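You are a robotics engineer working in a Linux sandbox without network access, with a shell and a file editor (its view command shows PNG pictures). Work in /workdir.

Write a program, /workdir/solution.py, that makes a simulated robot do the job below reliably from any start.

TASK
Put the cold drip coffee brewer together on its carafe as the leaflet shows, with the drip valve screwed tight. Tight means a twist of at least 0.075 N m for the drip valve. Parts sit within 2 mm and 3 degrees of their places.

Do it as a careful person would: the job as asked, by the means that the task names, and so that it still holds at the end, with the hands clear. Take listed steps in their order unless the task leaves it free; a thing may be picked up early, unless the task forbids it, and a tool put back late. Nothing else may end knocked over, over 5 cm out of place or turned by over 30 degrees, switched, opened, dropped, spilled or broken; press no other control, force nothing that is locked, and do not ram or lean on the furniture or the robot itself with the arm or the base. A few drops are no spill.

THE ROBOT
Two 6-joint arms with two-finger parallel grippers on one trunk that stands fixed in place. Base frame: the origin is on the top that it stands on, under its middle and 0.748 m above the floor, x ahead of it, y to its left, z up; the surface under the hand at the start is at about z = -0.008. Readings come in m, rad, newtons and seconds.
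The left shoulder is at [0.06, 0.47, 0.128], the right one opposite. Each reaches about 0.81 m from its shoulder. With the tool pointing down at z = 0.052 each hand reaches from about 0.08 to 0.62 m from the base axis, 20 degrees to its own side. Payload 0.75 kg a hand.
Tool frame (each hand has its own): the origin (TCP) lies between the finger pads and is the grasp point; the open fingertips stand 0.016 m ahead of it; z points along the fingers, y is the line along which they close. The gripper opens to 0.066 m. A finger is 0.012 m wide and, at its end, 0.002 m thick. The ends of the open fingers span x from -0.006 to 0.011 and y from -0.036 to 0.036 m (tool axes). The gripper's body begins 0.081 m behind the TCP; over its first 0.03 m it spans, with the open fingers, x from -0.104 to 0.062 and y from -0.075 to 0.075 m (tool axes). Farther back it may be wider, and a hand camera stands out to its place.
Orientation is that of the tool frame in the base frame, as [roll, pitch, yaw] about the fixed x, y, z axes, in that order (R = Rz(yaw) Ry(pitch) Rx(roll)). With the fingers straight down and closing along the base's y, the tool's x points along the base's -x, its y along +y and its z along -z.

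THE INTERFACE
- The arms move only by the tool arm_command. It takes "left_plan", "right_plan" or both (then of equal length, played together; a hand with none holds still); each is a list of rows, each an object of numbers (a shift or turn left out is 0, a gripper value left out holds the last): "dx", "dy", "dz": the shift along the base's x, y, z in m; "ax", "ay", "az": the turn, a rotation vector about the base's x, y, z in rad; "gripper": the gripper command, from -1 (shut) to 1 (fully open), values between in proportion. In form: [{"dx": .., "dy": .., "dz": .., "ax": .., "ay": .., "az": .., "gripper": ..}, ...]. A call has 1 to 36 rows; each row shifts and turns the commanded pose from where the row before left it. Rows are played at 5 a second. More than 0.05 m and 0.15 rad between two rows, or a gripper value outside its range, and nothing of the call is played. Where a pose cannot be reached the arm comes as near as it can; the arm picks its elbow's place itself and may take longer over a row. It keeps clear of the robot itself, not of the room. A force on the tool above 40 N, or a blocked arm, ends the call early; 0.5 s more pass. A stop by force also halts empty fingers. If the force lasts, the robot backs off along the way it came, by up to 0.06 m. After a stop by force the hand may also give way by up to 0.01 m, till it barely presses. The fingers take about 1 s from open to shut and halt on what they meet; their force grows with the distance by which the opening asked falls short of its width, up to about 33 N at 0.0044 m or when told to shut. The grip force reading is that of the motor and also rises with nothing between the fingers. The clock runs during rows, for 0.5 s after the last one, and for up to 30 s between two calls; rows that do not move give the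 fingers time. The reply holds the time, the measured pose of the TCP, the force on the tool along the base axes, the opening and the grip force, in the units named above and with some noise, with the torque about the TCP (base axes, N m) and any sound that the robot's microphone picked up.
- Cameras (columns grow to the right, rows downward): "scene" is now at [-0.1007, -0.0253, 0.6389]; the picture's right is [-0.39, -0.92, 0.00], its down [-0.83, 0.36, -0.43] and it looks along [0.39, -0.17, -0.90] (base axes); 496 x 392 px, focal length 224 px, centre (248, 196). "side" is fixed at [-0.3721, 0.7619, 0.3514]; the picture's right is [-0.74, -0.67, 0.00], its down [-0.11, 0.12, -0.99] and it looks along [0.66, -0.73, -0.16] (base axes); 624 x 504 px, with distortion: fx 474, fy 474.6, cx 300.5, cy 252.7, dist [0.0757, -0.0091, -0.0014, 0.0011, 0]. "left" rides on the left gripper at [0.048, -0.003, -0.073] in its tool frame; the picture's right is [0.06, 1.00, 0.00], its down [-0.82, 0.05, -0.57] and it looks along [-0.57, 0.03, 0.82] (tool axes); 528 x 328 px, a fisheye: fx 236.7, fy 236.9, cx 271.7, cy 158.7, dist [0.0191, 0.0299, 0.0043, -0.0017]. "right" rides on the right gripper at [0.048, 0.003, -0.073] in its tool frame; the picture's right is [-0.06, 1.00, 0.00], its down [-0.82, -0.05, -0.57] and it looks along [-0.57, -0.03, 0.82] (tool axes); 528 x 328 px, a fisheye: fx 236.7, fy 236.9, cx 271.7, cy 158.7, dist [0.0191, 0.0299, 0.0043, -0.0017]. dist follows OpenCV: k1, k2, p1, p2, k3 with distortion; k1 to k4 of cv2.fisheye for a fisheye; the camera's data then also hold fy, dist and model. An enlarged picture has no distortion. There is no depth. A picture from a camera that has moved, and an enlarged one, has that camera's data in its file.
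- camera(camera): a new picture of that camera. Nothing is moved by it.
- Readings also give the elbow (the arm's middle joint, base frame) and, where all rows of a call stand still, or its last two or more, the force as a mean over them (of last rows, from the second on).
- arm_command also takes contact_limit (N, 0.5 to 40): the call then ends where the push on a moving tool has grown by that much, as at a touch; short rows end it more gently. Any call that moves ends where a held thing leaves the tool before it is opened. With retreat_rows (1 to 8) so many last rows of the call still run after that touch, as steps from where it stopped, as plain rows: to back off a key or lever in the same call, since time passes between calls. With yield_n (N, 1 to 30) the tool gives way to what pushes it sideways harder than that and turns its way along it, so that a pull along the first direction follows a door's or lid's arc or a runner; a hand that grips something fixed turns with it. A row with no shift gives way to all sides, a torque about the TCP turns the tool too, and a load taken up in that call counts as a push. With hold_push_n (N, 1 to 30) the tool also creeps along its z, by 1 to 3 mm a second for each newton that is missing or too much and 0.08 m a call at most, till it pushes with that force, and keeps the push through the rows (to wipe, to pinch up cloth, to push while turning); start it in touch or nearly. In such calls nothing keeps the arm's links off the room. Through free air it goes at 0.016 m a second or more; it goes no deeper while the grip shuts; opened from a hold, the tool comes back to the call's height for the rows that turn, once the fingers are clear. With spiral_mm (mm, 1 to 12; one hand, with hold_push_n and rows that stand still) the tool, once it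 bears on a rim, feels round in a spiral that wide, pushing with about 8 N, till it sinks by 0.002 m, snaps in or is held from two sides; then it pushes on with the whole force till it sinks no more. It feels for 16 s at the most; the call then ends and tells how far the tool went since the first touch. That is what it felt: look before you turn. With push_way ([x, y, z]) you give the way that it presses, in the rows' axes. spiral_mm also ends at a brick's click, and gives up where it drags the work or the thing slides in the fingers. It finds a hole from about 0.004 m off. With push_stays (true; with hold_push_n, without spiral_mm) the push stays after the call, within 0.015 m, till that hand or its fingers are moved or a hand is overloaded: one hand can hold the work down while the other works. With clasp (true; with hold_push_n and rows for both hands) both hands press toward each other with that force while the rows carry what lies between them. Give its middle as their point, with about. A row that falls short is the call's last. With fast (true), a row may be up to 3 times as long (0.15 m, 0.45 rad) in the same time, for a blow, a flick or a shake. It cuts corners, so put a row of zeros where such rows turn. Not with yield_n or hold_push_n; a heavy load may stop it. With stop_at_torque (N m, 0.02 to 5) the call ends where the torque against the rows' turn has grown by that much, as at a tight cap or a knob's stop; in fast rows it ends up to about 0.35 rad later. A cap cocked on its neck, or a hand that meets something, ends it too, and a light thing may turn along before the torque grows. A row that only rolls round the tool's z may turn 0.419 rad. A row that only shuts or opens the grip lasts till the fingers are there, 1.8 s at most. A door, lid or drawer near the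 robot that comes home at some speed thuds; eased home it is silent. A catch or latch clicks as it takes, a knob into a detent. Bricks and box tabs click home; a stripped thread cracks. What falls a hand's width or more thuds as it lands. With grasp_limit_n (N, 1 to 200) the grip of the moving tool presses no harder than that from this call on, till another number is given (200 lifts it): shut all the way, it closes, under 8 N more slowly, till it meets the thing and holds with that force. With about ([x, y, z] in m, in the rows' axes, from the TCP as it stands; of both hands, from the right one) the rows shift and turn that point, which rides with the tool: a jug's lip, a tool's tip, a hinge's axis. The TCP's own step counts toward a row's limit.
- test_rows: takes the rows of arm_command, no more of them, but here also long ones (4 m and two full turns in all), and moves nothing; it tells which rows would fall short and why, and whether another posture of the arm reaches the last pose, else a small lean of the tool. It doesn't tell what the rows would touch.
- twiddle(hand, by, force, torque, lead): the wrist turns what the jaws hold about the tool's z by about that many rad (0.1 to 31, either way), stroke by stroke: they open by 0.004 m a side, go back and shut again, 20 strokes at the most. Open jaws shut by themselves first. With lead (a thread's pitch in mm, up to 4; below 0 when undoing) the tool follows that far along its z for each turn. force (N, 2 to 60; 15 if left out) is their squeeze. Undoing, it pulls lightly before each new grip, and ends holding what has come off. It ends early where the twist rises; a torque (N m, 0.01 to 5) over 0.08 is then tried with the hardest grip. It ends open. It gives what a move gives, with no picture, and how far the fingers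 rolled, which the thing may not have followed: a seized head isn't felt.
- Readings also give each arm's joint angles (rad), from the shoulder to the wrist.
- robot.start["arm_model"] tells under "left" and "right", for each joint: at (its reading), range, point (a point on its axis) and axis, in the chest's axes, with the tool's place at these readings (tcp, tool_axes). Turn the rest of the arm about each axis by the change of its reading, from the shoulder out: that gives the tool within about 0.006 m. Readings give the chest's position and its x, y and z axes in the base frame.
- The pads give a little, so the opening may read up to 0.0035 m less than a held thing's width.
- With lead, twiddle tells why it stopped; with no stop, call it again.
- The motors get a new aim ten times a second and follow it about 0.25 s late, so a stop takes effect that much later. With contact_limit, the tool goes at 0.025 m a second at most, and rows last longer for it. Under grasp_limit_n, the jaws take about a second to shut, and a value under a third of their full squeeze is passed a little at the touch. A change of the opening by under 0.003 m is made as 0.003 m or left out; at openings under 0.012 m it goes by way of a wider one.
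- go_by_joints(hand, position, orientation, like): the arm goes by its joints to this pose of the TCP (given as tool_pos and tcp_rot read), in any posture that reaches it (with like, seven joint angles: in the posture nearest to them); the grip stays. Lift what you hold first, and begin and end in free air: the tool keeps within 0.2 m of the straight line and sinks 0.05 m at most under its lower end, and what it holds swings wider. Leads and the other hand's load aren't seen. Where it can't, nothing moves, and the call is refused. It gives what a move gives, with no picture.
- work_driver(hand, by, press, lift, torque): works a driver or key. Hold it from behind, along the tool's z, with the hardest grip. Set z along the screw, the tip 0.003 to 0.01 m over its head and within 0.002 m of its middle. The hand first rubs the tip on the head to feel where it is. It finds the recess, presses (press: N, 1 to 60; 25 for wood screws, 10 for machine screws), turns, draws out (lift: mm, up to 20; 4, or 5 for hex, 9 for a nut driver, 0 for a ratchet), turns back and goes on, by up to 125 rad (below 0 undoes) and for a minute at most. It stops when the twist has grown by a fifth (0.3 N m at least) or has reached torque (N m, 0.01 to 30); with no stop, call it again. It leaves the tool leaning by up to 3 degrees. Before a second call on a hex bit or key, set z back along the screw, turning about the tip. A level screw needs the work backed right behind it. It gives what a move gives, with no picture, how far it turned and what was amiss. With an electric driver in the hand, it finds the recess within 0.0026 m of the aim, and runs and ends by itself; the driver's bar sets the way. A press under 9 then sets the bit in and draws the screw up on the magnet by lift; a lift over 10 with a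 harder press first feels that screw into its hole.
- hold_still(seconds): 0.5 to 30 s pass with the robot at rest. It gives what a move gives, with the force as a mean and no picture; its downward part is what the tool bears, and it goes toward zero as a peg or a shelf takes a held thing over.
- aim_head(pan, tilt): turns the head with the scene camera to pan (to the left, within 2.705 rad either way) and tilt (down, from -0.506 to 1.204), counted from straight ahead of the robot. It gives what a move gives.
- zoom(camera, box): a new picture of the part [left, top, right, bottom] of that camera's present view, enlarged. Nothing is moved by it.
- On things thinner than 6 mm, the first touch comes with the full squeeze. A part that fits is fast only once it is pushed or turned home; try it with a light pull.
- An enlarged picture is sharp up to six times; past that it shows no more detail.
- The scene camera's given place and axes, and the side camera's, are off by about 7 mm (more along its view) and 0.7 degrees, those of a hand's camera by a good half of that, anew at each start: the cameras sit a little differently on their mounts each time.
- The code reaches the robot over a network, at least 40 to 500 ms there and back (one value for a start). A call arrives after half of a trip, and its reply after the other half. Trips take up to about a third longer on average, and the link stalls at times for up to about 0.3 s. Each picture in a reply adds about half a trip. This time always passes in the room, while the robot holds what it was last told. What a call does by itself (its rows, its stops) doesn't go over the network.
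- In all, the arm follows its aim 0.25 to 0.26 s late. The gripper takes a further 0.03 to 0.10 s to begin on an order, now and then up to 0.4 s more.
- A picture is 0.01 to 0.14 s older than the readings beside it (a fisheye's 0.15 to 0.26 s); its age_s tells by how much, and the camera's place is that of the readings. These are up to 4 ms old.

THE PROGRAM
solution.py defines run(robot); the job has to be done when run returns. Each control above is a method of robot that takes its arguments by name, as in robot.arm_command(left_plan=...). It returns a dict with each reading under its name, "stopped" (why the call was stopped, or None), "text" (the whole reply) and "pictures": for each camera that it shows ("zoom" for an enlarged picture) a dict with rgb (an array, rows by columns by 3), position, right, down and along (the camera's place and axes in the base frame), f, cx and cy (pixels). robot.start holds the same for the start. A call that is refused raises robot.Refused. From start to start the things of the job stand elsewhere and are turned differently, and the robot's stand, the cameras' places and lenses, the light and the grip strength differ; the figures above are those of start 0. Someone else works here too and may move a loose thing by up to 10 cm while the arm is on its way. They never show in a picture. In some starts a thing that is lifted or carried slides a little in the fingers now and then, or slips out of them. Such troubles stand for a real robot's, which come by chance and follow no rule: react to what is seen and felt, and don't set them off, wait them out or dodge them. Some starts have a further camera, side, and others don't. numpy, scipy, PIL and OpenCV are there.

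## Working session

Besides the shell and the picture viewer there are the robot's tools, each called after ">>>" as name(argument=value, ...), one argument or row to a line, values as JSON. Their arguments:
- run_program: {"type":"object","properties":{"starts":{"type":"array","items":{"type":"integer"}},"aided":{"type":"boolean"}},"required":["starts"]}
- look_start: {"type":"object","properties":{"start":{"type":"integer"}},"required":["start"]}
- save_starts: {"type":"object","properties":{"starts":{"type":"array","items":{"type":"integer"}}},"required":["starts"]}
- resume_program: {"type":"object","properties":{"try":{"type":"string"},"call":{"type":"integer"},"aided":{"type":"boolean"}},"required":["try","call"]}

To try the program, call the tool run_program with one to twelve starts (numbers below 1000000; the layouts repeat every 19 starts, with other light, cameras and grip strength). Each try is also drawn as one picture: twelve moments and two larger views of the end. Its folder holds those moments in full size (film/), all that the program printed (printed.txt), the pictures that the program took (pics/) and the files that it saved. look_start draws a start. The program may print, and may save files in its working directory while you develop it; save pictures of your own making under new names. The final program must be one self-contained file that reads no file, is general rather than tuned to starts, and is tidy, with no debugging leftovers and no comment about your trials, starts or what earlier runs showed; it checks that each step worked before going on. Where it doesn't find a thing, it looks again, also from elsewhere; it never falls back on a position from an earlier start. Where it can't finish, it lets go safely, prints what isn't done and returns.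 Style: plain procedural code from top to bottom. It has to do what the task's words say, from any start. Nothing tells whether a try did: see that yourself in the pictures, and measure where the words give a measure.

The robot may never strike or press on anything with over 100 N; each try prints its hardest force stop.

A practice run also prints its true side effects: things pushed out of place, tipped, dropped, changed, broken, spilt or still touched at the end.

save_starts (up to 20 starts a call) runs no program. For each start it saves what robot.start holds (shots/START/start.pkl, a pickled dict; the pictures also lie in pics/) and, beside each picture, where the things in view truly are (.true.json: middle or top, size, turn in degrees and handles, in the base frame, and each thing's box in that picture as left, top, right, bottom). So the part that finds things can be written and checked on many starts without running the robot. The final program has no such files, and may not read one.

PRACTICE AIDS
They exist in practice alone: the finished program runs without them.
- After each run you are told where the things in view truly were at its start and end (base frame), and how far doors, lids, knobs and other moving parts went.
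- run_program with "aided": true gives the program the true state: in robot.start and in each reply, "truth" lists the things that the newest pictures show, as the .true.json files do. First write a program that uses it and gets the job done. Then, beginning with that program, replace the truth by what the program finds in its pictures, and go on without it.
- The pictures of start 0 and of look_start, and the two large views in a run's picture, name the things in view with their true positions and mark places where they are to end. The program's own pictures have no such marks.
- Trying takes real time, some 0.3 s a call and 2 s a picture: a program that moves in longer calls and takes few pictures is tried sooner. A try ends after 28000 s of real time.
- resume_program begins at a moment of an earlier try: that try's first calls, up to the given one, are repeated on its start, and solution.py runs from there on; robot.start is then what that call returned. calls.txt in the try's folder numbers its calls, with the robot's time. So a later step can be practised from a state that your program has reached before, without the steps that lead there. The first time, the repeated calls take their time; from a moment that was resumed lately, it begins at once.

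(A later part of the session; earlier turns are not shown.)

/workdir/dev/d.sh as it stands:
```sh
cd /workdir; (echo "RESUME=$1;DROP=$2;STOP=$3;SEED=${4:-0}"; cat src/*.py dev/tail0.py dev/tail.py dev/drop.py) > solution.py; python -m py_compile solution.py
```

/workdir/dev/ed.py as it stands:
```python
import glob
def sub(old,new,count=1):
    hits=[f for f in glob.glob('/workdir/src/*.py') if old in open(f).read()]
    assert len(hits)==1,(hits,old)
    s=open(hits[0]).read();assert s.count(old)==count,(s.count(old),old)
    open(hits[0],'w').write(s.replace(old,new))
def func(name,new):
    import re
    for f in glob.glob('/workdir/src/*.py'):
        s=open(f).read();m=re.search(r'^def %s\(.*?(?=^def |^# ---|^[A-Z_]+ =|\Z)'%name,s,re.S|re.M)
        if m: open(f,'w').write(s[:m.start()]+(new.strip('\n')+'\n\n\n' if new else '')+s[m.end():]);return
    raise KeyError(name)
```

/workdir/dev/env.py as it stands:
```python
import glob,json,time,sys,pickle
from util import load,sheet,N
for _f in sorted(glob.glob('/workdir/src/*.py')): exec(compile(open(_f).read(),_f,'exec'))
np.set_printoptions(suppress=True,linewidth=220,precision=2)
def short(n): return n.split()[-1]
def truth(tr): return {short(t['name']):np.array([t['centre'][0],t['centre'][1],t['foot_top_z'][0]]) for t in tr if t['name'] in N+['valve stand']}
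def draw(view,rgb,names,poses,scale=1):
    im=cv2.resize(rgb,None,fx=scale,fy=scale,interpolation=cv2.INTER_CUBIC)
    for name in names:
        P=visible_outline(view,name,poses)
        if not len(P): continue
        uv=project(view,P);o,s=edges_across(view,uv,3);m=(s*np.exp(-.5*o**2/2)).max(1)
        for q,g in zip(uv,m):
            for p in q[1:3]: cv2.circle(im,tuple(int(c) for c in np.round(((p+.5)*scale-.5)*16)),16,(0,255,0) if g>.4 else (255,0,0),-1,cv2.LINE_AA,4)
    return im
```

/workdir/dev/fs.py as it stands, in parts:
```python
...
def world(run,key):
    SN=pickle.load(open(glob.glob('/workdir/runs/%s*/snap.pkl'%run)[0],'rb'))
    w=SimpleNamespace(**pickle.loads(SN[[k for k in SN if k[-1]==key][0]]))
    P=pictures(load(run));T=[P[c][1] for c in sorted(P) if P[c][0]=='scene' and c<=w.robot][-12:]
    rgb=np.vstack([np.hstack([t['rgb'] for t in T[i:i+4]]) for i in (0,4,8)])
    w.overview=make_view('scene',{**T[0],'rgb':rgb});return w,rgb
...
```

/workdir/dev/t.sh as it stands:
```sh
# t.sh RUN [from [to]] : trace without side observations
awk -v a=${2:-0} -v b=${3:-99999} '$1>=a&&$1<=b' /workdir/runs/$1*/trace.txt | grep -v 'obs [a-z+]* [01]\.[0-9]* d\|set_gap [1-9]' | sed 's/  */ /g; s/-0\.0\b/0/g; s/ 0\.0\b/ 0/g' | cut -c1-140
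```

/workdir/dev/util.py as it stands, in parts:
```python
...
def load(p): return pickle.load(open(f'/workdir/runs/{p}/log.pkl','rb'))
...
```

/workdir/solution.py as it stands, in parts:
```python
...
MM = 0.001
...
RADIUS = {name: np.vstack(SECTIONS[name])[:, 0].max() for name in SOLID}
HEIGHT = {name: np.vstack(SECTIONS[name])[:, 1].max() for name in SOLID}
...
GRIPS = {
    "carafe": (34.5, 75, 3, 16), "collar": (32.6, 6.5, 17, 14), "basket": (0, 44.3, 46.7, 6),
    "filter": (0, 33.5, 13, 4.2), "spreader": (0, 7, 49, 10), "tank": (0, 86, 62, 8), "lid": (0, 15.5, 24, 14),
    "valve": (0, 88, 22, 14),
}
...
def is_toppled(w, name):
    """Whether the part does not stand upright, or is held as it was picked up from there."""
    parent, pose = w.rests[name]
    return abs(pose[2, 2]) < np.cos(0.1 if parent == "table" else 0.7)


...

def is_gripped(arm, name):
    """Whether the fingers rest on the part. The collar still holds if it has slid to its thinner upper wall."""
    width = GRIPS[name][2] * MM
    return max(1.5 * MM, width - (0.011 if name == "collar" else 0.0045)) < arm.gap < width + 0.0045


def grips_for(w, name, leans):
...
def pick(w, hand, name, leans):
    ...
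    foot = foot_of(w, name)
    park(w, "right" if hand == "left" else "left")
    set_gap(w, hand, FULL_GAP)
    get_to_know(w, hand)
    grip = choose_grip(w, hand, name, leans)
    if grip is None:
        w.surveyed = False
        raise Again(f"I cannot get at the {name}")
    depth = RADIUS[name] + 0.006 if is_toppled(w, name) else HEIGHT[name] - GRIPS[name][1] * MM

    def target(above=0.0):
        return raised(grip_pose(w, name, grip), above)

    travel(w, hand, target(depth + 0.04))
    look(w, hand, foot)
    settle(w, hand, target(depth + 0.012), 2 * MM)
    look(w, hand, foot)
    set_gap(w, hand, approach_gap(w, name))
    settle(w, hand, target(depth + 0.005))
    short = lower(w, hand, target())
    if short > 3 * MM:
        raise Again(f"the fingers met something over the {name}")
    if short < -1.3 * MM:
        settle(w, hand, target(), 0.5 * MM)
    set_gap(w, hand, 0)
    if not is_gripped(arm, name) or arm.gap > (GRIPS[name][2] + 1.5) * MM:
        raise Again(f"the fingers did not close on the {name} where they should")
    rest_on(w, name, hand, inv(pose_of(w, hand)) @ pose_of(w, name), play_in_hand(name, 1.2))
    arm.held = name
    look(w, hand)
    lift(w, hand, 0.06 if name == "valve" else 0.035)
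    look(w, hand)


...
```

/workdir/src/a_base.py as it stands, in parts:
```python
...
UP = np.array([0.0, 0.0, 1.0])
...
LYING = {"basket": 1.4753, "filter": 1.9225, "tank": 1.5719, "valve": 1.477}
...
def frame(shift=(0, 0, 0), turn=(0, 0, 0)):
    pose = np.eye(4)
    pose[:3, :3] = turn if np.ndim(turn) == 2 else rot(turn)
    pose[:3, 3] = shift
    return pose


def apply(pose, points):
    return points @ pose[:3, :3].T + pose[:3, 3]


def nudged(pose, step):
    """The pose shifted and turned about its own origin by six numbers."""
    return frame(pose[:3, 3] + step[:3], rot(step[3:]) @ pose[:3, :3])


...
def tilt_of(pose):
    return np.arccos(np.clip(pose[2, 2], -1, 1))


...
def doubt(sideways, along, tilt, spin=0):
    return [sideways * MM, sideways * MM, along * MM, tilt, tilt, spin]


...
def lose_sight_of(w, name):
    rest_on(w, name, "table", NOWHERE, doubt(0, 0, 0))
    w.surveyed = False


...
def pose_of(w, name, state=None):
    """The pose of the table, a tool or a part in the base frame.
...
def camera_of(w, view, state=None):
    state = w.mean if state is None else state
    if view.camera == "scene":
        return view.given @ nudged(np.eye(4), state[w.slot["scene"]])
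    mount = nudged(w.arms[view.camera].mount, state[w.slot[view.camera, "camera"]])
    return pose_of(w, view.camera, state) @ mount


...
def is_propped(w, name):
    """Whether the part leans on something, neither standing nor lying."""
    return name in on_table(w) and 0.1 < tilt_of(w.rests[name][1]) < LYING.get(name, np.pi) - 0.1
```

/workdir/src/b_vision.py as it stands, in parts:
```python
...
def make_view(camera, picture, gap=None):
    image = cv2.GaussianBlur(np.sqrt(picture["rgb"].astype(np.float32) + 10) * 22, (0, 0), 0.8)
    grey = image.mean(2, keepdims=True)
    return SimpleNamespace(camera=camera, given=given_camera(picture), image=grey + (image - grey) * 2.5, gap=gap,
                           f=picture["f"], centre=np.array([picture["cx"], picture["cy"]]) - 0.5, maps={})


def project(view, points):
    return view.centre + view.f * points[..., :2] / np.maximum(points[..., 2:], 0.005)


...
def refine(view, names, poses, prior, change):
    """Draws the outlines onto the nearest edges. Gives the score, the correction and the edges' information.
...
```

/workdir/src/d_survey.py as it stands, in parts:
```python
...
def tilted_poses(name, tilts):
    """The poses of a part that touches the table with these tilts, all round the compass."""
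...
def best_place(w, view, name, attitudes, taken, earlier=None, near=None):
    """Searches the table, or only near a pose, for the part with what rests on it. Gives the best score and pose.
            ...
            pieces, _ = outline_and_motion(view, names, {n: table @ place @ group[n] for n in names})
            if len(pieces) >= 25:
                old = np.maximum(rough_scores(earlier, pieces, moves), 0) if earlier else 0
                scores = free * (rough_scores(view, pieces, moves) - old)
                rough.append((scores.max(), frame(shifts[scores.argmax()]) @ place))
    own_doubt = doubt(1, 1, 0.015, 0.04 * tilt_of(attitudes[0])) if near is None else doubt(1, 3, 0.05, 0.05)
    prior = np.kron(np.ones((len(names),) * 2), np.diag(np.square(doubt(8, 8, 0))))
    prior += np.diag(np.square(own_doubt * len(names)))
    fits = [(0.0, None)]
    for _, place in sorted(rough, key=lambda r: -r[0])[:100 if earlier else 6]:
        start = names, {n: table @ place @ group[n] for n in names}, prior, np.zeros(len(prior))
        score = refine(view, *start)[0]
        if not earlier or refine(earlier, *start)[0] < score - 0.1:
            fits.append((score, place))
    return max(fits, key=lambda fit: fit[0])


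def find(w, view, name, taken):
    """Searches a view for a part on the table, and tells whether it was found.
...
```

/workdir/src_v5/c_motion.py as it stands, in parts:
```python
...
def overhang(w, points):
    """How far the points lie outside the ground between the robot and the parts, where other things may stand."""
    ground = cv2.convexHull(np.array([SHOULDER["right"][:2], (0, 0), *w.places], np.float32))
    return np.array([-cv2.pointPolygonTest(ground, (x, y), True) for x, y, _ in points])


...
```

```bash
cd /workdir && cat dev/tail0.py dev/tail.py
```

```text
import pickle as _pk, time as _tm
LOG=[]
class Rec:
    def __init__(s,r): s.r=r; s.start=r.start; s.Refused=r.Refused; LOG.append(('start',{},r.start,''));s.tag='';s.n=0
    def __getattr__(s,n):
        f=getattr(s.r,n)
        def g(**k):
            t=_tm.time(); s.n+=1; o=f(**k); o['real']=_tm.time()-t; LOG.append((n,k,o,s.tag)); return o
        return g

_depth=[0];_W=[None];_out=open('trace.txt','w')
def _note(*a):
    print('%4d'%_W[0].robot.n,'  '*_depth[0],*a,file=_out,flush=True)
def _f(v,k=1000,p=1): return '['+' '.join('%.*f'%(p,x*k) for x in v)+']'
def _trace(name,after=None):
    f=globals()[name]
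    def g(w,*a,**k):
        _W[0]=w
        if not after: _note(name,*[x for x in a if isinstance(x,str)])
        n=w.robot.n;_depth[0]+=1
        try: r=f(w,*a,**k)
        except (Again,GiveUp) as e:
            if not getattr(e,'seen',0): _note('!!',repr(e));e.seen=1
            raise
        finally: _depth[0]-=1
        if after: _note(name,after(w,r,*a,**k),'n=%d'%(w.robot.n-n))
        return r
    globals()[name]=g
def _miss(w,h,pose):
    m=step_between(pose,pose_of(w,h));return _f(m[:3])+_f(m[3:],57.3)
_obs=observe
_trk=track;_sc=[]
def track(w,view,name,*a):
    _sc.append('');names=pile(w,name);before=poses_in(w,view,names);r=_trk(w,view,name,*a);x=' '.join(_sc);_sc.clear()
    return _rep(w,view,names,before,r,x)
def observe(w,view,names,*a,**k):
    before=poses_in(w,view,names);r=_obs(w,view,names,*a,**k)
    if _sc: _sc.append('%.2f'%(r or 0));return r
    return _rep(w,view,names,before,r,'%.2f'%(r or 0))
def _rep(w,view,names,before,r,x):
    if r is not None:
        now=poses_in(w,view,[*w.rests,*w.arms]);n=names[-1]
        LOG.append(('obs',dict(names=names,score=r,poses=now,camera=view.camera,gap=view.gap,call=w.robot.n),{},''))
        if n in SOLID:
            P=pose_of(w,n);par=w.rests[n][0];rel=P[:3,3]-pose_of(w,par)[:3,3];ax=P[:2,2]
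            if par in w.arms: Q=inv(pose_of(w,par))@P;rel=apply(Q,UP*GRIPS[n][1]*MM)-TIPS;ax=Q[:2,2]
            d=camera_of(w,view)[:3,:3]@step_between(before[n],now[n])[:3]
            _note('obs',names[0]+'+'*(len(names)-1),x,'d',_f(d),'on',par,_f(rel),'ax',_f(ax,57.3))
        elif r<.7 or not w.arms[n].known: _note('obs',n,'%.2f'%r,_f(w.mean[w.slot[n,'camera']]))
    return r
_drv=drive
def drive(w,hand,path,*a,**k):
    q0=w.arms[hand].q;r=_drv(w,hand,path,*a,**k);arm=w.arms[hand]
    LOG.append(('drive',dict(hand=hand,q0=q0,goal=path[-1],q=arm.q,order=arm.order,way=arm.way.copy(),free=k.get('free',True),call=w.robot.n),{},''))
    return r
for _n in 'survey pick put_on let_go get_to_know set_down shift screw_in sits_right back_off'.split():
    if _n in globals(): _trace(_n)
_trace('settle',lambda w,r,h,pose,*a,**k:_miss(w,h,pose));_trace('travel',lambda w,r,h,pose,*a,**k:_f(pose[:3,3],p=0)+_miss(w,h,pose));_trace('lower',lambda w,r,h,pose,*a,**k:_miss(w,h,pose))
_trace('set_gap',lambda w,r,h,g:'%.1f->%.1f'%(g*1000,w.arms[h].gap*1000))
_trace('roll',lambda w,r,a,*x,**k:'%.2f to %.2f lag %.0f tw %.2f %s'%(a,w.arms['right'].q[5],(w.arms['right'].order-w.arms['right'].q)[5]*1000,w.arms['right'].twist,(r or '')[:16])+_rel());_trace('screw_stroke',lambda w,r,*p:'%.2f %.2f'%r)
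_run=run
def run(robot):
    t=_tm.time()
    r=Rec(robot);_W[0]=SimpleNamespace(robot=r)
    if RESUME: r.start={**r.start,'pictures':_pk.load(open('/workdir/runs/%s/log.pkl'%RESUME[0],'rb'))[0][2]['pictures']}
    try: _run(r)
    finally:
        _pk.dump(LOG,open('log.pkl','wb'));w=_W[0];r=w.robot;w.robot=None;_pk.dump(w,open('world.pkl','wb'));print('real %.0f s, calls %.0f s'%(_tm.time()-t,sum(o.get('real',0) for n,k,o,t in LOG)))
_kt=keep_trying;_SN={}
try: RESUME
except NameError: RESUME=None
def keep_trying(w,step,*a):
    global RESUME
    _W[0]=w;key=(step.__name__,)+a
    if RESUME:
        if key!=RESUME[1]: return
        d=_pk.loads(_pk.load(open('/workdir/runs/%s/snap.pkl'%RESUME[0],'rb'))[RESUME[-1]])
        T=[l[2]['pictures']['zoom'] for l in _pk.load(open('/workdir/runs/%s/log.pkl'%RESUME[0],'rb')) if l[0]=='zoom'][:12]
        d['overview']=d['first_overview']=make_view('scene',{**T[0],'rgb':np.vstack([np.hstack([t['rgb'] for t in T[i:i+4]]) for i in (0,4,8)])});RESUME=None
        w.robot.n=d.pop('robot');vars(w).update(d);take_readings(w,w.robot.start);LOG.append(('resume',dict(call=w.robot.n),{},''))
    _note('STEP',key)
    _SN[key]=_pk.dumps({**vars(w),'robot':w.robot.n,'overview':None,'first_overview':None});_pk.dump(_SN,open('snap.pkl','wb'))
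    return _kt(w,step,*a)

_tc=take_command
def take_command(w,h):
    if not RESUME: _tc(w,h)

def _rel():
    o=[l[2] for l in LOG[-5:] if 'truth' in l[2]]
    T={x['name'].split()[-1]:x for x in o[-1]['truth']} if o else {}
    return ' rel %d tank %d tilt %d'%((T['valve']['yaw']-T['tank']['yaw'])%360,T['tank']['yaw'],T['tank']['tilt']) if 'valve' in T and 'tank' in T else ''
_bp=best_place
def best_place(w,view,name,att,*a):
    r=_bp(w,view,name,att,*a)
    if w.places: _note('search',name,len(att),view.camera,'%.2f'%r[0],_f(r[1][:2,3],p=0) if r[1] is not None else '')
    return r
```

```bash
cd /workdir/dev && sh t.sh 049_start72 700 800 | head -60; cat > b72.py <<'E'
from off import *
run='049_start72'
L=pickle.load(open('/workdir/runs/%s/log.pkl'%run,'rb'))
calls=[l for l in L if l[0] not in('obs','drive','start','resume')]
def ov(call):
    T=[calls[c-1][2]['pictures']['zoom'] for c in range(call+1,call+13)]
    rgb=np.vstack([np.hstack([t['rgb'] for t in T[i:i+4]]) for i in (0,4,8)])
    return make_view('scene',{**T[0],'rgb':rgb}),rgb
w=pickle.load(open('/workdir/runs/%s/world.pkl'%run,'rb'))
w.first_overview,rgb0=ov(5);w.overview,rgb=ov(707)
lose_sight_of(w,'valve');w.failures=1
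pickle.dump((w,rgb0,rgb),open('/tmp/w72.pkl','wb'))
Image.fromarray(np.vstack([rgb0,rgb])).resize((1100,1300)).save('/tmp/o.png')
print(rgb.shape)
E
python b72.py
```

```text
 701 back_off
 705 survey
 706 travel [250 -470 298][-1.2 0.2 -0.3][-0.5 0.3 0.2] n=1
 719 search valve 1 scene 0.59 [270 -86]
 719 search valve 65 scene 0.73 [530 -245]
 719 search valve 505 scene 0.81 [528 -243]
 719 pick right valve
 719 get_to_know right
 720 travel [479 -137 125][-1.4 1.2 1.6][0.3 -0.3 0.3] n=1
 721 obs valve 0.20 0.37 d [0.0 0 0] on table [527.8 -185.0 5.5] ax [-31.3 34.8]
 721 !! Again('the valve is not where it was')
 721 back_off
 725 survey
 726 travel [250 -470 298][0.0 0.2 1.6][0.2 -0.2 0] n=1
 739 search valve 1 scene 0.58 [270 -86]
 739 search valve 65 scene 0.71 [530 -245]
 739 search valve 505 scene 0.82 [531 -190]
 739 pick right valve
 739 get_to_know right
 740 travel [485 -140 117][0.5 0.1 -1.2][-0.3 0.2 0.3] n=1
 741 obs valve 0.22 0.44 d [0.0 0 0] on table [533.2 -190.9 0] ax [-30.4 36.8]
 741 !! Again('the valve is not where it was')
 741 back_off
 746 travel [250 -470 298][0 0.7 -1.9][-0.1 0.8 0.1] n=1
 746 survey
 759 search stand 1 scene 0.91 [232 -278]
 759 search valve 1 scene 0.59 [192 -134]
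 759 search valve 65 scene 0.69 [528 -241]
 759 search valve 505 scene 0.82 [531 -188]
 759 search carafe 1 scene 0.77 [210 -100]
 759 pick right valve
 759 get_to_know right
 760 travel [293 -227 240][0.7 0.5 0.6][0.1 -0.1 -0.4] n=1
 761 obs right 0.92 [-0.3 -3.2 -1.5 0.9 0.9 3.9]
 762 travel [329 -241 200][1.0 -1.4 -1.8][-0.1 -0.1 -0.1] n=1
 763 obs right 0.92 [-0.4 -3.0 -1.5 2.0 1.4 5.4]
 764 travel [277 -191 170][0.1 0.3 -1.2][-0.1 0 -0.1] n=1
 765 obs right 0.94 [-0.5 -2.8 -1.6 3.2 2.9 6.4]
 766 travel [490 -144 120][0.6 -0.8 8.1][0.3 -0.7 0] n=1
 767 obs valve 0.23 0.38 d [0.0 0 0] on table [536.3 -196.2 3.5] ax [-32.0 35.6]
 767 !! Again('the valve is not where it was')
 767 back_off
 771 survey
 772 travel [250 -470 298][0.8 0.8 -0.6][0.4 0.7 0.1] n=1
 785 search valve 1 scene 0.58 [274 -90]
 785 search valve 65 scene 0.71 [529 -251]
 785 search valve 505 scene 0.78 [533 -249]
 785 pick right valve
 785 get_to_know right
 786 travel [487 -142 117][-2.5 0.7 -1.0][-0.2 0.3 0.4] n=1
 787 obs valve 0.38 0.38 d [0.0 0 0] on table [532.8 -198.5 5.3] ax [-28.6 40.2]
 787 !! Again('the valve is not where it was')
 787 back_off
 791 survey
 792 travel [250 -470 298][0.7 0.5 -0.3][0.1 -0.2 -0.1] n=1
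(1176, 1984, 3)
```

View /tmp/o.png

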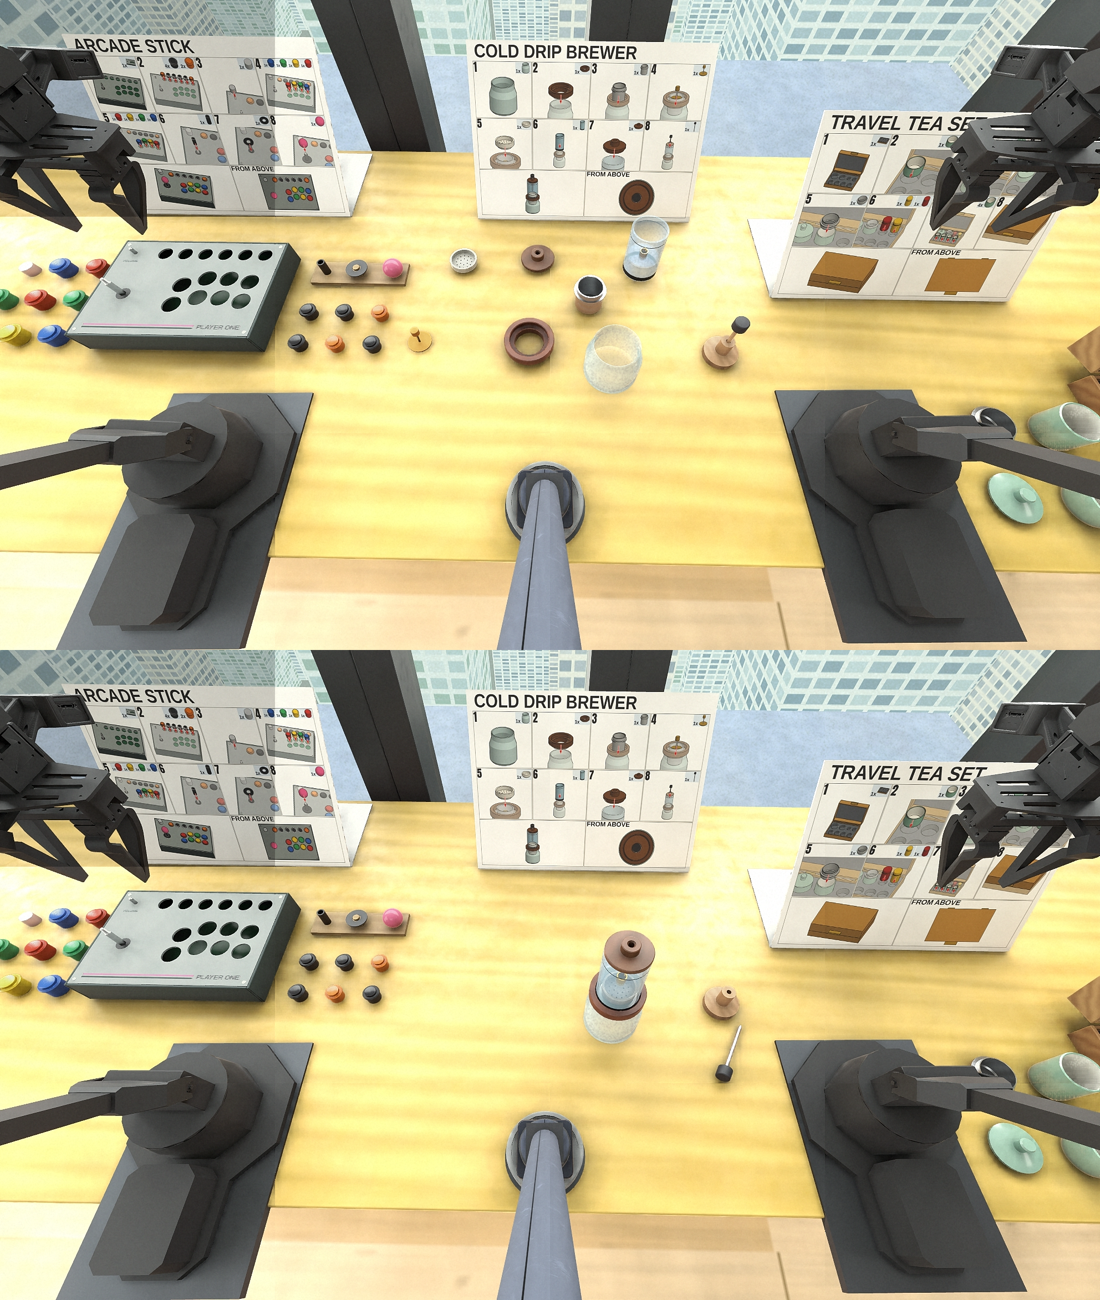

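```bash
cd /workdir/dev && cat > c72.py <<'E'
from off import *
w,rgb0,rgb=pickle.load(open('/tmp/w72.pkl','rb'));v=w.overview
att=tilted_poses('valve',[LYING['valve']])
ims=[]
for xy in ((.149,-.289),(.53,-.2)):
    s,p=best_place(w,v,'valve',att,['stand','carafe'],w.first_overview,frame([*xy,0]))
    print(s,p[:3,3] if p is not None else None, overhang(w,np.array([[*xy,0]])))
    if p is None: continue
    table=inv(camera_of(w,v))@pose_of(w,'table')
    prior=np.diag(np.square(doubt(8,8,0)))+np.diag(np.square(doubt(1,1,.015,.06)))
    s,c,_=refine(v,['valve'],{'valve':table@p},prior,np.zeros(6));print(s)
    P=nudged(table@p,c);im=draw(v,rgb,['valve'],{'valve':P},3)
    x,y=map(int,3*project(v,apply(P,UP*.05)));ims.append(im[y-240:y+240,x-240:x+240])
Image.fromarray(np.hstack(ims)).save('/tmp/o.png')
E
python c72.py; grep -n "def overhang" -A14 ../src/c_motion.py
```

```text
0.6734183615105277 [ 0.2  -0.31  0.  ] [-0.11]
0.6823920835604296
0.7300800593427957 [ 0.53 -0.26  0.  ] [-0.]
0.7184496411682596
169:def overhang(w, points):
170-    """How far the points lie outside the ground between the robot and the parts, where other things may stand."""
171-    ground = cv2.convexHull(np.array([SHOULDER["right"][:2], (0, 0), *w.places], np.float32))
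172-    return np.array([-cv2.pointPolygonTest(ground, (x, y), True) for x, y, _ in points])
173-
174-
175-def best_choice(w, hand, choices, points, but):
176-    """Which of the choices, each a tool pose and the poses that lead to it, the arm reaches with most ease and room.
177-
178-    After failures chance has a say, so that the same way is not tried again and again.
179-    """
180-    cylinders = obstacles(w, but)
181-    cylinders[:len(OWN_BODY), 2] += 0.02
182-    rated = []
183-    for index, poses in enumerate(choices):
```

View /tmp/o.png

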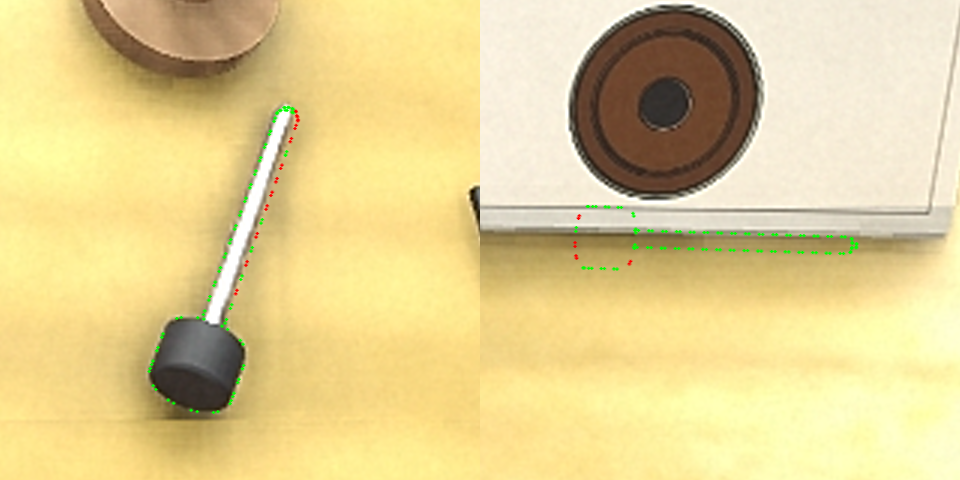

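```bash
cd /workdir/dev && python - <<'E'
from ed import *
sub('''    fits = [(0.0, None)]
''','''    fits = [(0.0, 0.0, None)]
''')
sub('''        score = refine(view, *start)[0]
        if not earlier or refine(earlier, *start)[0] < score - 0.1:
            fits.append((score, place))
    return max(fits, key=lambda fit: fit[0])
''','''        score, old = refine(view, *start)[0], refine(earlier, *start)[0] if earlier else 0
        if old < score - 0.1:
            fits.append((score - old / 2, score, place))
    return max(fits, key=lambda fit: fit[0])[1:]
''')
E
cat > c72.py <<'E'
from off import *
w,rgb0,rgb=pickle.load(open('/tmp/w72.pkl','rb'));v=w.overview
_bp=best_place
def bp(w,view,name,att,*a):
    r=_bp(w,view,name,att,*a);print(name,len(att),r[0],r[1][:3,3] if r[1] is not None else None, tilt_of(r[1]) if r[1] is not None else None);return r
find.__globals__['best_place']=bp
print(find(w,v,'valve',['stand','carafe']),pose_of(w,'valve'),is_propped(w,'valve'))
E
python c72.py; sh t.sh 049_start68 0 400 | grep -B12 -A1 'did not close' | head -60
```

```text
valve 1 0.5664249075621542 [ 0.29 -0.1   0.  ] 0.0
valve 65 0.6821218041683602 [ 0.2  -0.31  0.  ] 1.477
valve 505 0.6398927089848678 [ 0.13 -0.29  0.  ] 0.7000000000000004
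True [[-0.08 -0.51 -0.86  0.2 ]
 [ 0.05 -0.86  0.51 -0.32]
 [-1.    0.    0.09 -0.  ]
 [ 0.    0.    0.    1.  ]] False
 167 travel [250 -470 298][-2.4 2.6 1.7][0.6 0 -0.4] n=1
 180 search basket 1 scene 0.62 [16 -600]
 180 search basket 33 scene 0.86 [350 -74]
 180 pick right basket
 180 get_to_know right
 182 travel [387 -51 106][-0.1 -0.2 3.3][0.1 -0.3 0.2] n=2
 183 obs basket 0.61 0.61 d [-0.3 -0.5 -0.7] on table [349.8 -74.0 23.0] ax [48.4 30.1]
 184 settle [0.8 0 5.2][0.4 -0.4 0.3] n=1
 185 obs basket 0.63 0.63 d [0.6 0.7 0.8] on table [350.0 -73.6 23.1] ax [48.4 30.1]
 187 settle [0.6 0.1 1.5][0.2 -0.2 0] n=1
 194 lower [-0.8 -0.5 0.9][-0.2 0.1 0.1] n=7
 195 set_gap 0->53.2 n=1
 195 !! Again('the fingers did not close on the basket where they should')
 195 back_off
--
 223 obs right 0.96 [2.4 -0.9 -3.2 -2.7 3.9 4.8]
 224 travel [261 -198 200][2.0 -0.7 -2.6][-0.1 0 -0.2] n=1
 225 obs right 0.97 [2.2 -0.8 -3.3 -2.9 6.1 6.3]
 226 travel [199 -161 170][1.4 0 1.4][-0.2 -0.1 0.2] n=1
 227 obs right 0.98 [2.1 -0.8 -3.4 -3.1 8.2 7.2]
 229 travel [387 -51 105][1.7 -0.6 2.6][0.2 0.1 -0.2] n=2
 230 obs basket 0.65 0.65 d [-0.1 -1.8 -1.2] on table [349.8 -75.2 22.9] ax [48.3 30.3]
 231 settle [-0.8 -1.3 0.6][0.1 0.1 0.2] n=1
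 232 obs basket 0.64 0.64 d [0 -0.2 0.1] on table [349.8 -75.2 22.9] ax [48.3 30.3]
 235 settle [0 0.1 -1.0][0.0 0 -0.1] n=3
 244 lower [-0.6 -0.8 -1.2][-0.3 0.3 -0.2] n=9
 245 set_gap 0->52.5 n=1
 245 !! Again('the fingers did not close on the basket where they should')
 245 back_off
 248 let_go right
 252 survey
 254 travel [250 -470 298][1.0 0.5 -0.5][-0.1 -0.7 0.2] n=2
 267 pick right basket
 268 get_to_know right
 270 travel [388 -54 104][-1.2 -0.3 -0.3][-0.3 0.1 0.2] n=2
 271 obs basket 0.40 0.64 d [1.9 -2.8 0.3] on table [353.2 -79.6 23.0] ax [48.4 30.2]
 272 settle [-0.5 0.2 4.9][0.1 -0.1 -0.1] n=1
 273 obs basket 0.64 0.64 d [-0.2 -0.2 0] on table [353.0 -79.7 23.0] ax [48.4 30.1]
 278 settle [1.3 1.0 1.1][0.5 -0.4 0] n=5
 285 lower [0 -0.4 1.0][0.0 0 -0.1] n=7
 286 set_gap 0->52.4 n=1
 286 !! Again('the fingers did not close on the basket where they should')
 286 back_off
 289 let_go right
 293 survey
 295 travel [250 -470 298][1.4 1.6 0.3][-0.2 0.2 0] n=2
 308 pick right basket
 309 get_to_know right
 310 travel [394 -50 104][-0.9 -0.6 -2.5][-0.2 0.3 0.1] n=1
 311 obs basket 0.74 0.74 d [-0.5 1.2 0.7] on table [351.2 -76.4 23.0] ax [48.5 30.1]
 312 settle [0.5 0.6 1.8][0.1 0.1 0.2] n=1
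 313 obs basket 0.72 0.72 d [0.2 0 0] on table [351.4 -76.3 23.0] ax [48.5 30.0]
 314 settle [0.2 -0.6 0.6][-0.1 -0.2 -0.1] n=1
 321 lower [0.1 0.6 -0.7][0.0 0 0.2] n=7
 322 set_gap 0->52.4 n=1
 322 !! Again('the fingers did not close on the basket where they should')
 322 back_off
--
 349 obs right 0.96 [2.3 -0.9 -3.0 -2.6 4.0 4.7]
 350 travel [262 -198 200][0.7 -2.7 -1.6][-0.2 0.1 0.2] n=1
```

```bash
cd /workdir && cat src/c_motion.py
```

```text
# ---------------------------------------------------------------- moving

def take_command(w, hand):
    """Tells the arm to stay where it is, so that the pose from which its rows count is known exactly."""
    arm = w.arms[hand]
    arm.order = arm.q + lag_of(arm, arm.q).mean(0)
    pose = forward(hand, arm.order)
    turn = Rotation.from_matrix(pose[:3, :3]).as_euler("xyz")
    reply = w.robot.go_by_joints(hand=hand, position=pose[:3, 3].tolist(), orientation=turn.tolist(), like=arm.posture)
    take_readings(w, reply)


def command(w, hand, rows, **limits):
    """Plays the rows. Gives the reason if they were stopped."""
    reply = w.robot.arm_command(**{hand + "_plan": rows}, **limits)
    take_readings(w, reply)
    stopped = reply["stopped"] or ("the arm fell short" if "hand out of reach" in reply["text"] else None)
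    if stopped:
        w.arms[hand].order = w.arms[hand].q
    return stopped


def send(w, hand, orders, stride):
    arm, rows = w.arms[hand], []
    for order in orders:
        step = step_between(forward(hand, arm.order), forward(hand, order))
        count = int(max(norm(step[:3]) / stride, norm(step[3:]) / 0.145)) + 1
        rows += [dict(zip(("dx", "dy", "dz", "ax", "ay", "az"), (step / count).tolist()))] * count
        arm.order = order
    rows.append({"dx": 0.0})
    for first in range(0, len(rows), 36):
        stopped = command(w, hand, rows[first:first + 36])
        if stopped:
            raise Again(stopped)


def levers(q):
    """How far the wrist lies ahead of the shoulder and of the elbow, as entries for all six joints."""
    forearm = FOREARM * np.sin(q[1] + q[2])
    return np.array([0, UPPER_ARM * np.sin(q[1] + UPPER_LEAN) + forearm, forearm, 0, 0, 0])


def lag_of(arm, q):
    """How far the joints stay behind their orders, turning backward and forward. The shoulder's grows with reach."""
    return arm.lag + np.outer([-0.1, -0.04], [0, levers(q)[1], 0, 0, 0, 0])


def drive(w, hand, path, stride=0.035, free=True):
    """Takes the joints along a path of readings.

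    The orders lead by the joints' lag, which is measured anew after each move through free air.
    """
    arm = w.arms[hand]
    orders, joints = [], np.arange(6)
    for last, q in zip([arm.q, *path], path):
        arm.way = np.where(abs(q - last) > 0.0012, q > last, arm.way)
        orders.append(q + lag_of(arm, q)[arm.way, joints])
    send(w, hand, orders, stride)
    if free:
        arm.lag[arm.way, joints] += np.clip(0.7 * (path[-1] - arm.q), -0.01, 0.01)


def set_gap(w, hand, gap):
    """Opens or shuts the fingers. A stop by force halts them, and they are then told once more."""
    arm = w.arms[hand]
    arm.open_gap = gap or arm.open_gap
    rows = [{"gripper": float(np.clip(2 * gap / FULL_GAP - 1, -1, 1))}] * 2
    if abs(arm.gap - gap) > MM and command(w, hand, rows):
        command(w, hand, rows)


def settle(w, hand, pose, within=0.8 * MM):
    """Brings the tool to a pose near by, correcting until the readings agree."""
    for _ in range(5):
        drive(w, hand, line(w, hand, pose_of(w, hand), pose), stride=0.012)
        miss = step_between(pose_of(w, hand), pose)
        if norm(miss[:2]) < within and abs(miss[2]) < 3 * within and norm(miss[3:5]) < 10 * within:
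            return


def within_reach(w, hand, pose):
    """The readings for a pose, with the tool leaning outward as far as the arm's length demands."""
    outward = (pose[:3, 3] - SHOULDER[hand]) * [1, 1, 0]
    for lean in np.arange(0, 1.3, 0.04):
        q = joints_for(w, hand, nudged(pose, np.r_[0, 0, 0, np.cross(outward, UP) * lean / norm(outward)]))
        if norm(wrist_of(hand, forward(hand, q))) < WRIST_REACH + 0.006 and q[4] < JOINT_HIGH[4] + 0.02:
            break
    return q


def reachable(hand, q):
    return norm(wrist_of(hand, forward(hand, q))) < WRIST_REACH and all(q > JOINT_LOW) and all(q < JOINT_HIGH)


def line(w, hand, start, end):
    step = step_between(start, end)
    count = int(norm(step[:3]) / 0.025) + 1
    return [within_reach(w, hand, nudged(start, step * (i + 1) / count)) for i in range(count)]


def lift(w, hand, by):
    start = pose_of(w, hand)
    drive(w, hand, line(w, hand, start, raised(start, by)), stride=0.01)


def hand_points(w, hand, gap):
    """Points on the fingers, their rail, both camera housings and the held part, in the tool frame."""
    finger = [(x, 3 + 0.41 * back, 16 - back) for back in range(0, 70, 10) for x in (-0.37 * back, 2, 9 + 0.3 * back)]
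    body = [(x, y, -68) for x in (-32, 0, 32) for y in range(-75, 76, 25)]
    body += [(x, y, z) for x, z in ((45, -64), (68, -70), (-60, -115), (-85, -105), (-106, -103)) for y in (-20, 20)]
    points = both_fingers(finger, gap) + [np.array(body) * MM]
    held = w.arms[hand].held
    if held:
        corners = np.vstack(SECTIONS[held])
        rings = around(corners[:, :1], np.linspace(0, 2 * np.pi, 12, endpoint=False), corners[:, 1:])
        points.append(apply(inv(pose_of(w, hand)) @ pose_of(w, held), rings.reshape(-1, 3)))
    return np.vstack(points)


def obstacles(w, but=()):
    """Upright cylinders (x, y, radius, top) around the parts and the robot itself."""
    found = list(OWN_BODY)
    for name in (n for foot in on_table(w) for n in pile(w, foot) if n not in but):
        pose, half = pose_of(w, name), HEIGHT[name] / 2
        x, y, z = apply(pose, UP * half)
        sine, cosine = np.sin(tilt_of(pose)), abs(pose[2, 2])
        found.append((x, y, RADIUS[name] + sine * half, z + cosine * half + sine * RADIUS[name]))
    return np.array(found)


def clearance(points, cylinders):
    aside = norm(points[:, None, :2] - cylinders[:, :2], axis=2) - cylinders[:, 2]
    return np.maximum(aside, points[:, 2:] - cylinders[:, 3]).min()


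def room_at(w, hand, q, points, cylinders):
    """The least distance of the arm and the hand's points from the cylinders, and of the hand's body from the table."""
    tool = true_tool(w, hand, q)
    wrist = apply(tool, -UP * HAND)
    links = np.vstack([np.linspace(elbow_of(hand, q), wrist, 12), np.linspace(wrist, apply(tool, -UP * 0.11), 4)])
    over_table = apply(tool, points[points[:, 2] < -0.05])[:, 2].min() - pose_of(w, "table")[2, 3]
    return min(clearance(apply(tool, points), cylinders), clearance(links, cylinders) - LINK_RADIUS, over_table)


def travel(w, hand, goal):
    """Goes up, across and down to a pose, over or around all that stands in the way."""
    start = pose_of(w, hand)
    points = hand_points(w, hand, w.arms[hand].gap)
    cylinders = np.vstack([obstacles(w), [0, 0, 2, pose_of(w, "table")[2, 3]]])
    for height in np.arange(max(start[2, 3], goal[2, 3]), 0.45, 0.015):
        over_start, over_goal = raised(start, height - start[2, 3]), raised(goal, height - goal[2, 3])
        first, last = within_reach(w, hand, over_start), within_reach(w, hand, over_goal)
        count = int(max(norm((over_goal - over_start)[:3, 3]) / 0.03, abs(last - first).max() / 0.12)) + 2
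        for swerve in (0, 0.15, -0.15):
            across = np.linspace(first, last, 2 * count + 1)
            across[:, 0] += swerve * np.sin(np.linspace(0, np.pi, len(across)))
            if all(room_at(w, hand, q, points, cylinders) > min(0.006 + 0.002 * count, 0.02) for q in across[1:]):
                path = [*line(w, hand, start, over_start), *across[2::2], *line(w, hand, over_goal, goal)]
                return drive(w, hand, path)
    raise Again("there is no free way")


def park(w, hand):
    pose = frame(SHOULDER[hand] + [0.19, 0, 0.17], [0, np.pi, 0])
    if norm(step_between(pose_of(w, hand), pose)[:3]) > 0.03:
        travel(w, hand, pose)


def overhang(w, points):
    """How far the points lie outside the ground between the robot and the parts, where other things may stand."""
    ground = cv2.convexHull(np.array([SHOULDER["right"][:2], (0, 0), *w.places], np.float32))
    return np.array([-cv2.pointPolygonTest(ground, (x, y), True) for x, y, _ in points])


def best_choice(w, hand, choices, points, but):
    """Which of the choices, each a tool pose and the poses that lead to it, the arm reaches with most ease and room.

    After failures chance has a say, so that the same way is not tried again and again.
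    """
    cylinders = obstacles(w, but)
    cylinders[:len(OWN_BODY), 2] += 0.02
    rated = []
    for index, poses in enumerate(choices):
        if any(norm(wrist_of(hand, pose)) > WRIST_REACH + 0.05 for pose in poses):
            continue
        joints = [joints_for(w, hand, pose) for pose in poses]
        if not all(reachable(hand, q) for q in joints):
            continue
        room, body = min(room_at(w, hand, q, points, cylinders) for q in joints), apply(poses[0], points)
        if room > 0.003 and max(overhang(w, body) - 0.5 * body[:, 2]) < 0.065 + 0.015 * w.failures:
            strain = max(norm(wrist_of(hand, poses[0])), 0.555) - 0.1 * tilt_of(poses[0]) + 0.001 * abs(joints[0][5])
            risk = 0.15 * max(*overhang(w, body), 0.03) - min(room, 0.02)
            rated.append((strain + risk + 0.002 * w.failures * w.random.random(), index))
    return min(rated)[1] if rated else None


def lower(w, hand, goal, press=0.0):
    """Lowers the tool to a pose in small steps. Gives how far above it the tool was held up.

    The arm is soft, so asking for a few mm more than it can go presses with a few newtons only.
    """
    arm, friction = w.arms[hand], np.inf
    ask = left = pose_of(w, hand)[2, 3] - goal[2, 3]
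    while left > MM - press * (ask > -press) and left - ask < 0.006:
        ask = max(-press, ask - np.clip((ask + press) / 2.2, 0.002, 0.009)) if ask > -press else ask - 0.0015
        drive(w, hand, [joints_for(w, hand, raised(goal, ask))], stride=0.005, free=False)
        left = pose_of(w, hand)[2, 3] - goal[2, 3]
        if left > 2.5 * MM:
            friction = arm.push
        elif arm.push > friction + 9:
            break
        aside = joints_for(w, hand, raised(goal, max(left, ask))) - arm.q
        arm.lag[arm.way, np.arange(6)] += np.clip(0.5 * aside, -0.002, 0.002)
    return left
```

```bash
cd /workdir/dev && for r in 72 73; do sh t.sh 049_start$r | grep -B3 'met something' | grep -v '^--'; done
```

```text
 294 obs filter 0.83 0.83 d [-0.2 -0.1 -0.3] on table [199.3 22.2 19.3] ax [46.0 -27.9]
 296 settle [0.3 -0.2 0.5][0.0 0.1 -0.1] n=1
 304 lower [-0.1 0.4 3.1][0.3 0.2 -0.1] n=8
 304 !! Again('the fingers met something over the filter')
 329 obs filter 0.82 0.82 d [0.2 0 -0.2] on table [199.4 22.3 19.3] ax [46.1 -28.0]
 331 settle [-0.1 -0.4 0][-0.1 0.2 0.3] n=1
 339 lower [0.3 0.3 3.3][0.6 0.3 0] n=8
 339 !! Again('the fingers met something over the filter')
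 369 obs filter 0.82 0.81 d [-0.1 -0.3 -0.1] on table [201.8 20.4 19.4] ax [46.0 -27.9]
 371 settle [0.5 0.6 0][0.1 -0.2 0.1] n=1
 379 lower [-0.5 0.6 3.5][0.4 0.3 0.1] n=8
 379 !! Again('the fingers met something over the filter')
 316 obs filter 0.85 0.84 d [0 0 -0.5] on table [340.3 -28.7 19.4] ax [-53.7 3.3]
 319 settle [-0.5 -0.1 0.5][-0.1 0 -0.1] n=2
 327 lower [0 0.7 3.0][0.1 -0.6 0.1] n=8
 327 !! Again('the fingers met something over the filter')
```

```bash
cd /workdir/dev && python - <<'E'
from ed import *
func('is_gripped','''
def is_gripped(arm, name):
    """Whether the fingers rest on the part. The collar also holds by its thinner wall, the basket by its flange."""
    width = GRIPS[name][2]
    return max(1.5, width - (11 if name == "collar" else 4.5)) < arm.gap / MM < width + (9 if name == "basket" else 4.5)
''')
sub('''    depth = RADIUS[name] + 0.006 if is_toppled(w, name) else HEIGHT[name] - GRIPS[name][1] * MM
''','''    upright = not is_toppled(w, name)
    depth = HEIGHT[name] - GRIPS[name][1] * MM if upright else RADIUS[name] + 0.006
''')
sub('''    if short > 3 * MM:
''','''    if short > (3 if upright else 5) * MM:
''')
sub('''or arm.gap > (GRIPS[name][2] + 1.5) * MM:''','''or (upright and arm.gap > (GRIPS[name][2] + 1.5) * MM):''')
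E
sh d.sh None "['basket','filter','tank','valve']" "'screw'"; awk 'length>120' ../src/*.py; head -1 ../solution.py; head -1 ../runs/049_start68/solution.py
```

```text
RESUME=None;DROP=['basket','filter','tank','valve'];STOP='screw';SEED=0
RESUME=None;DROP=['basket','filter','tank','valve'];STOP='screw';SEED=0
```

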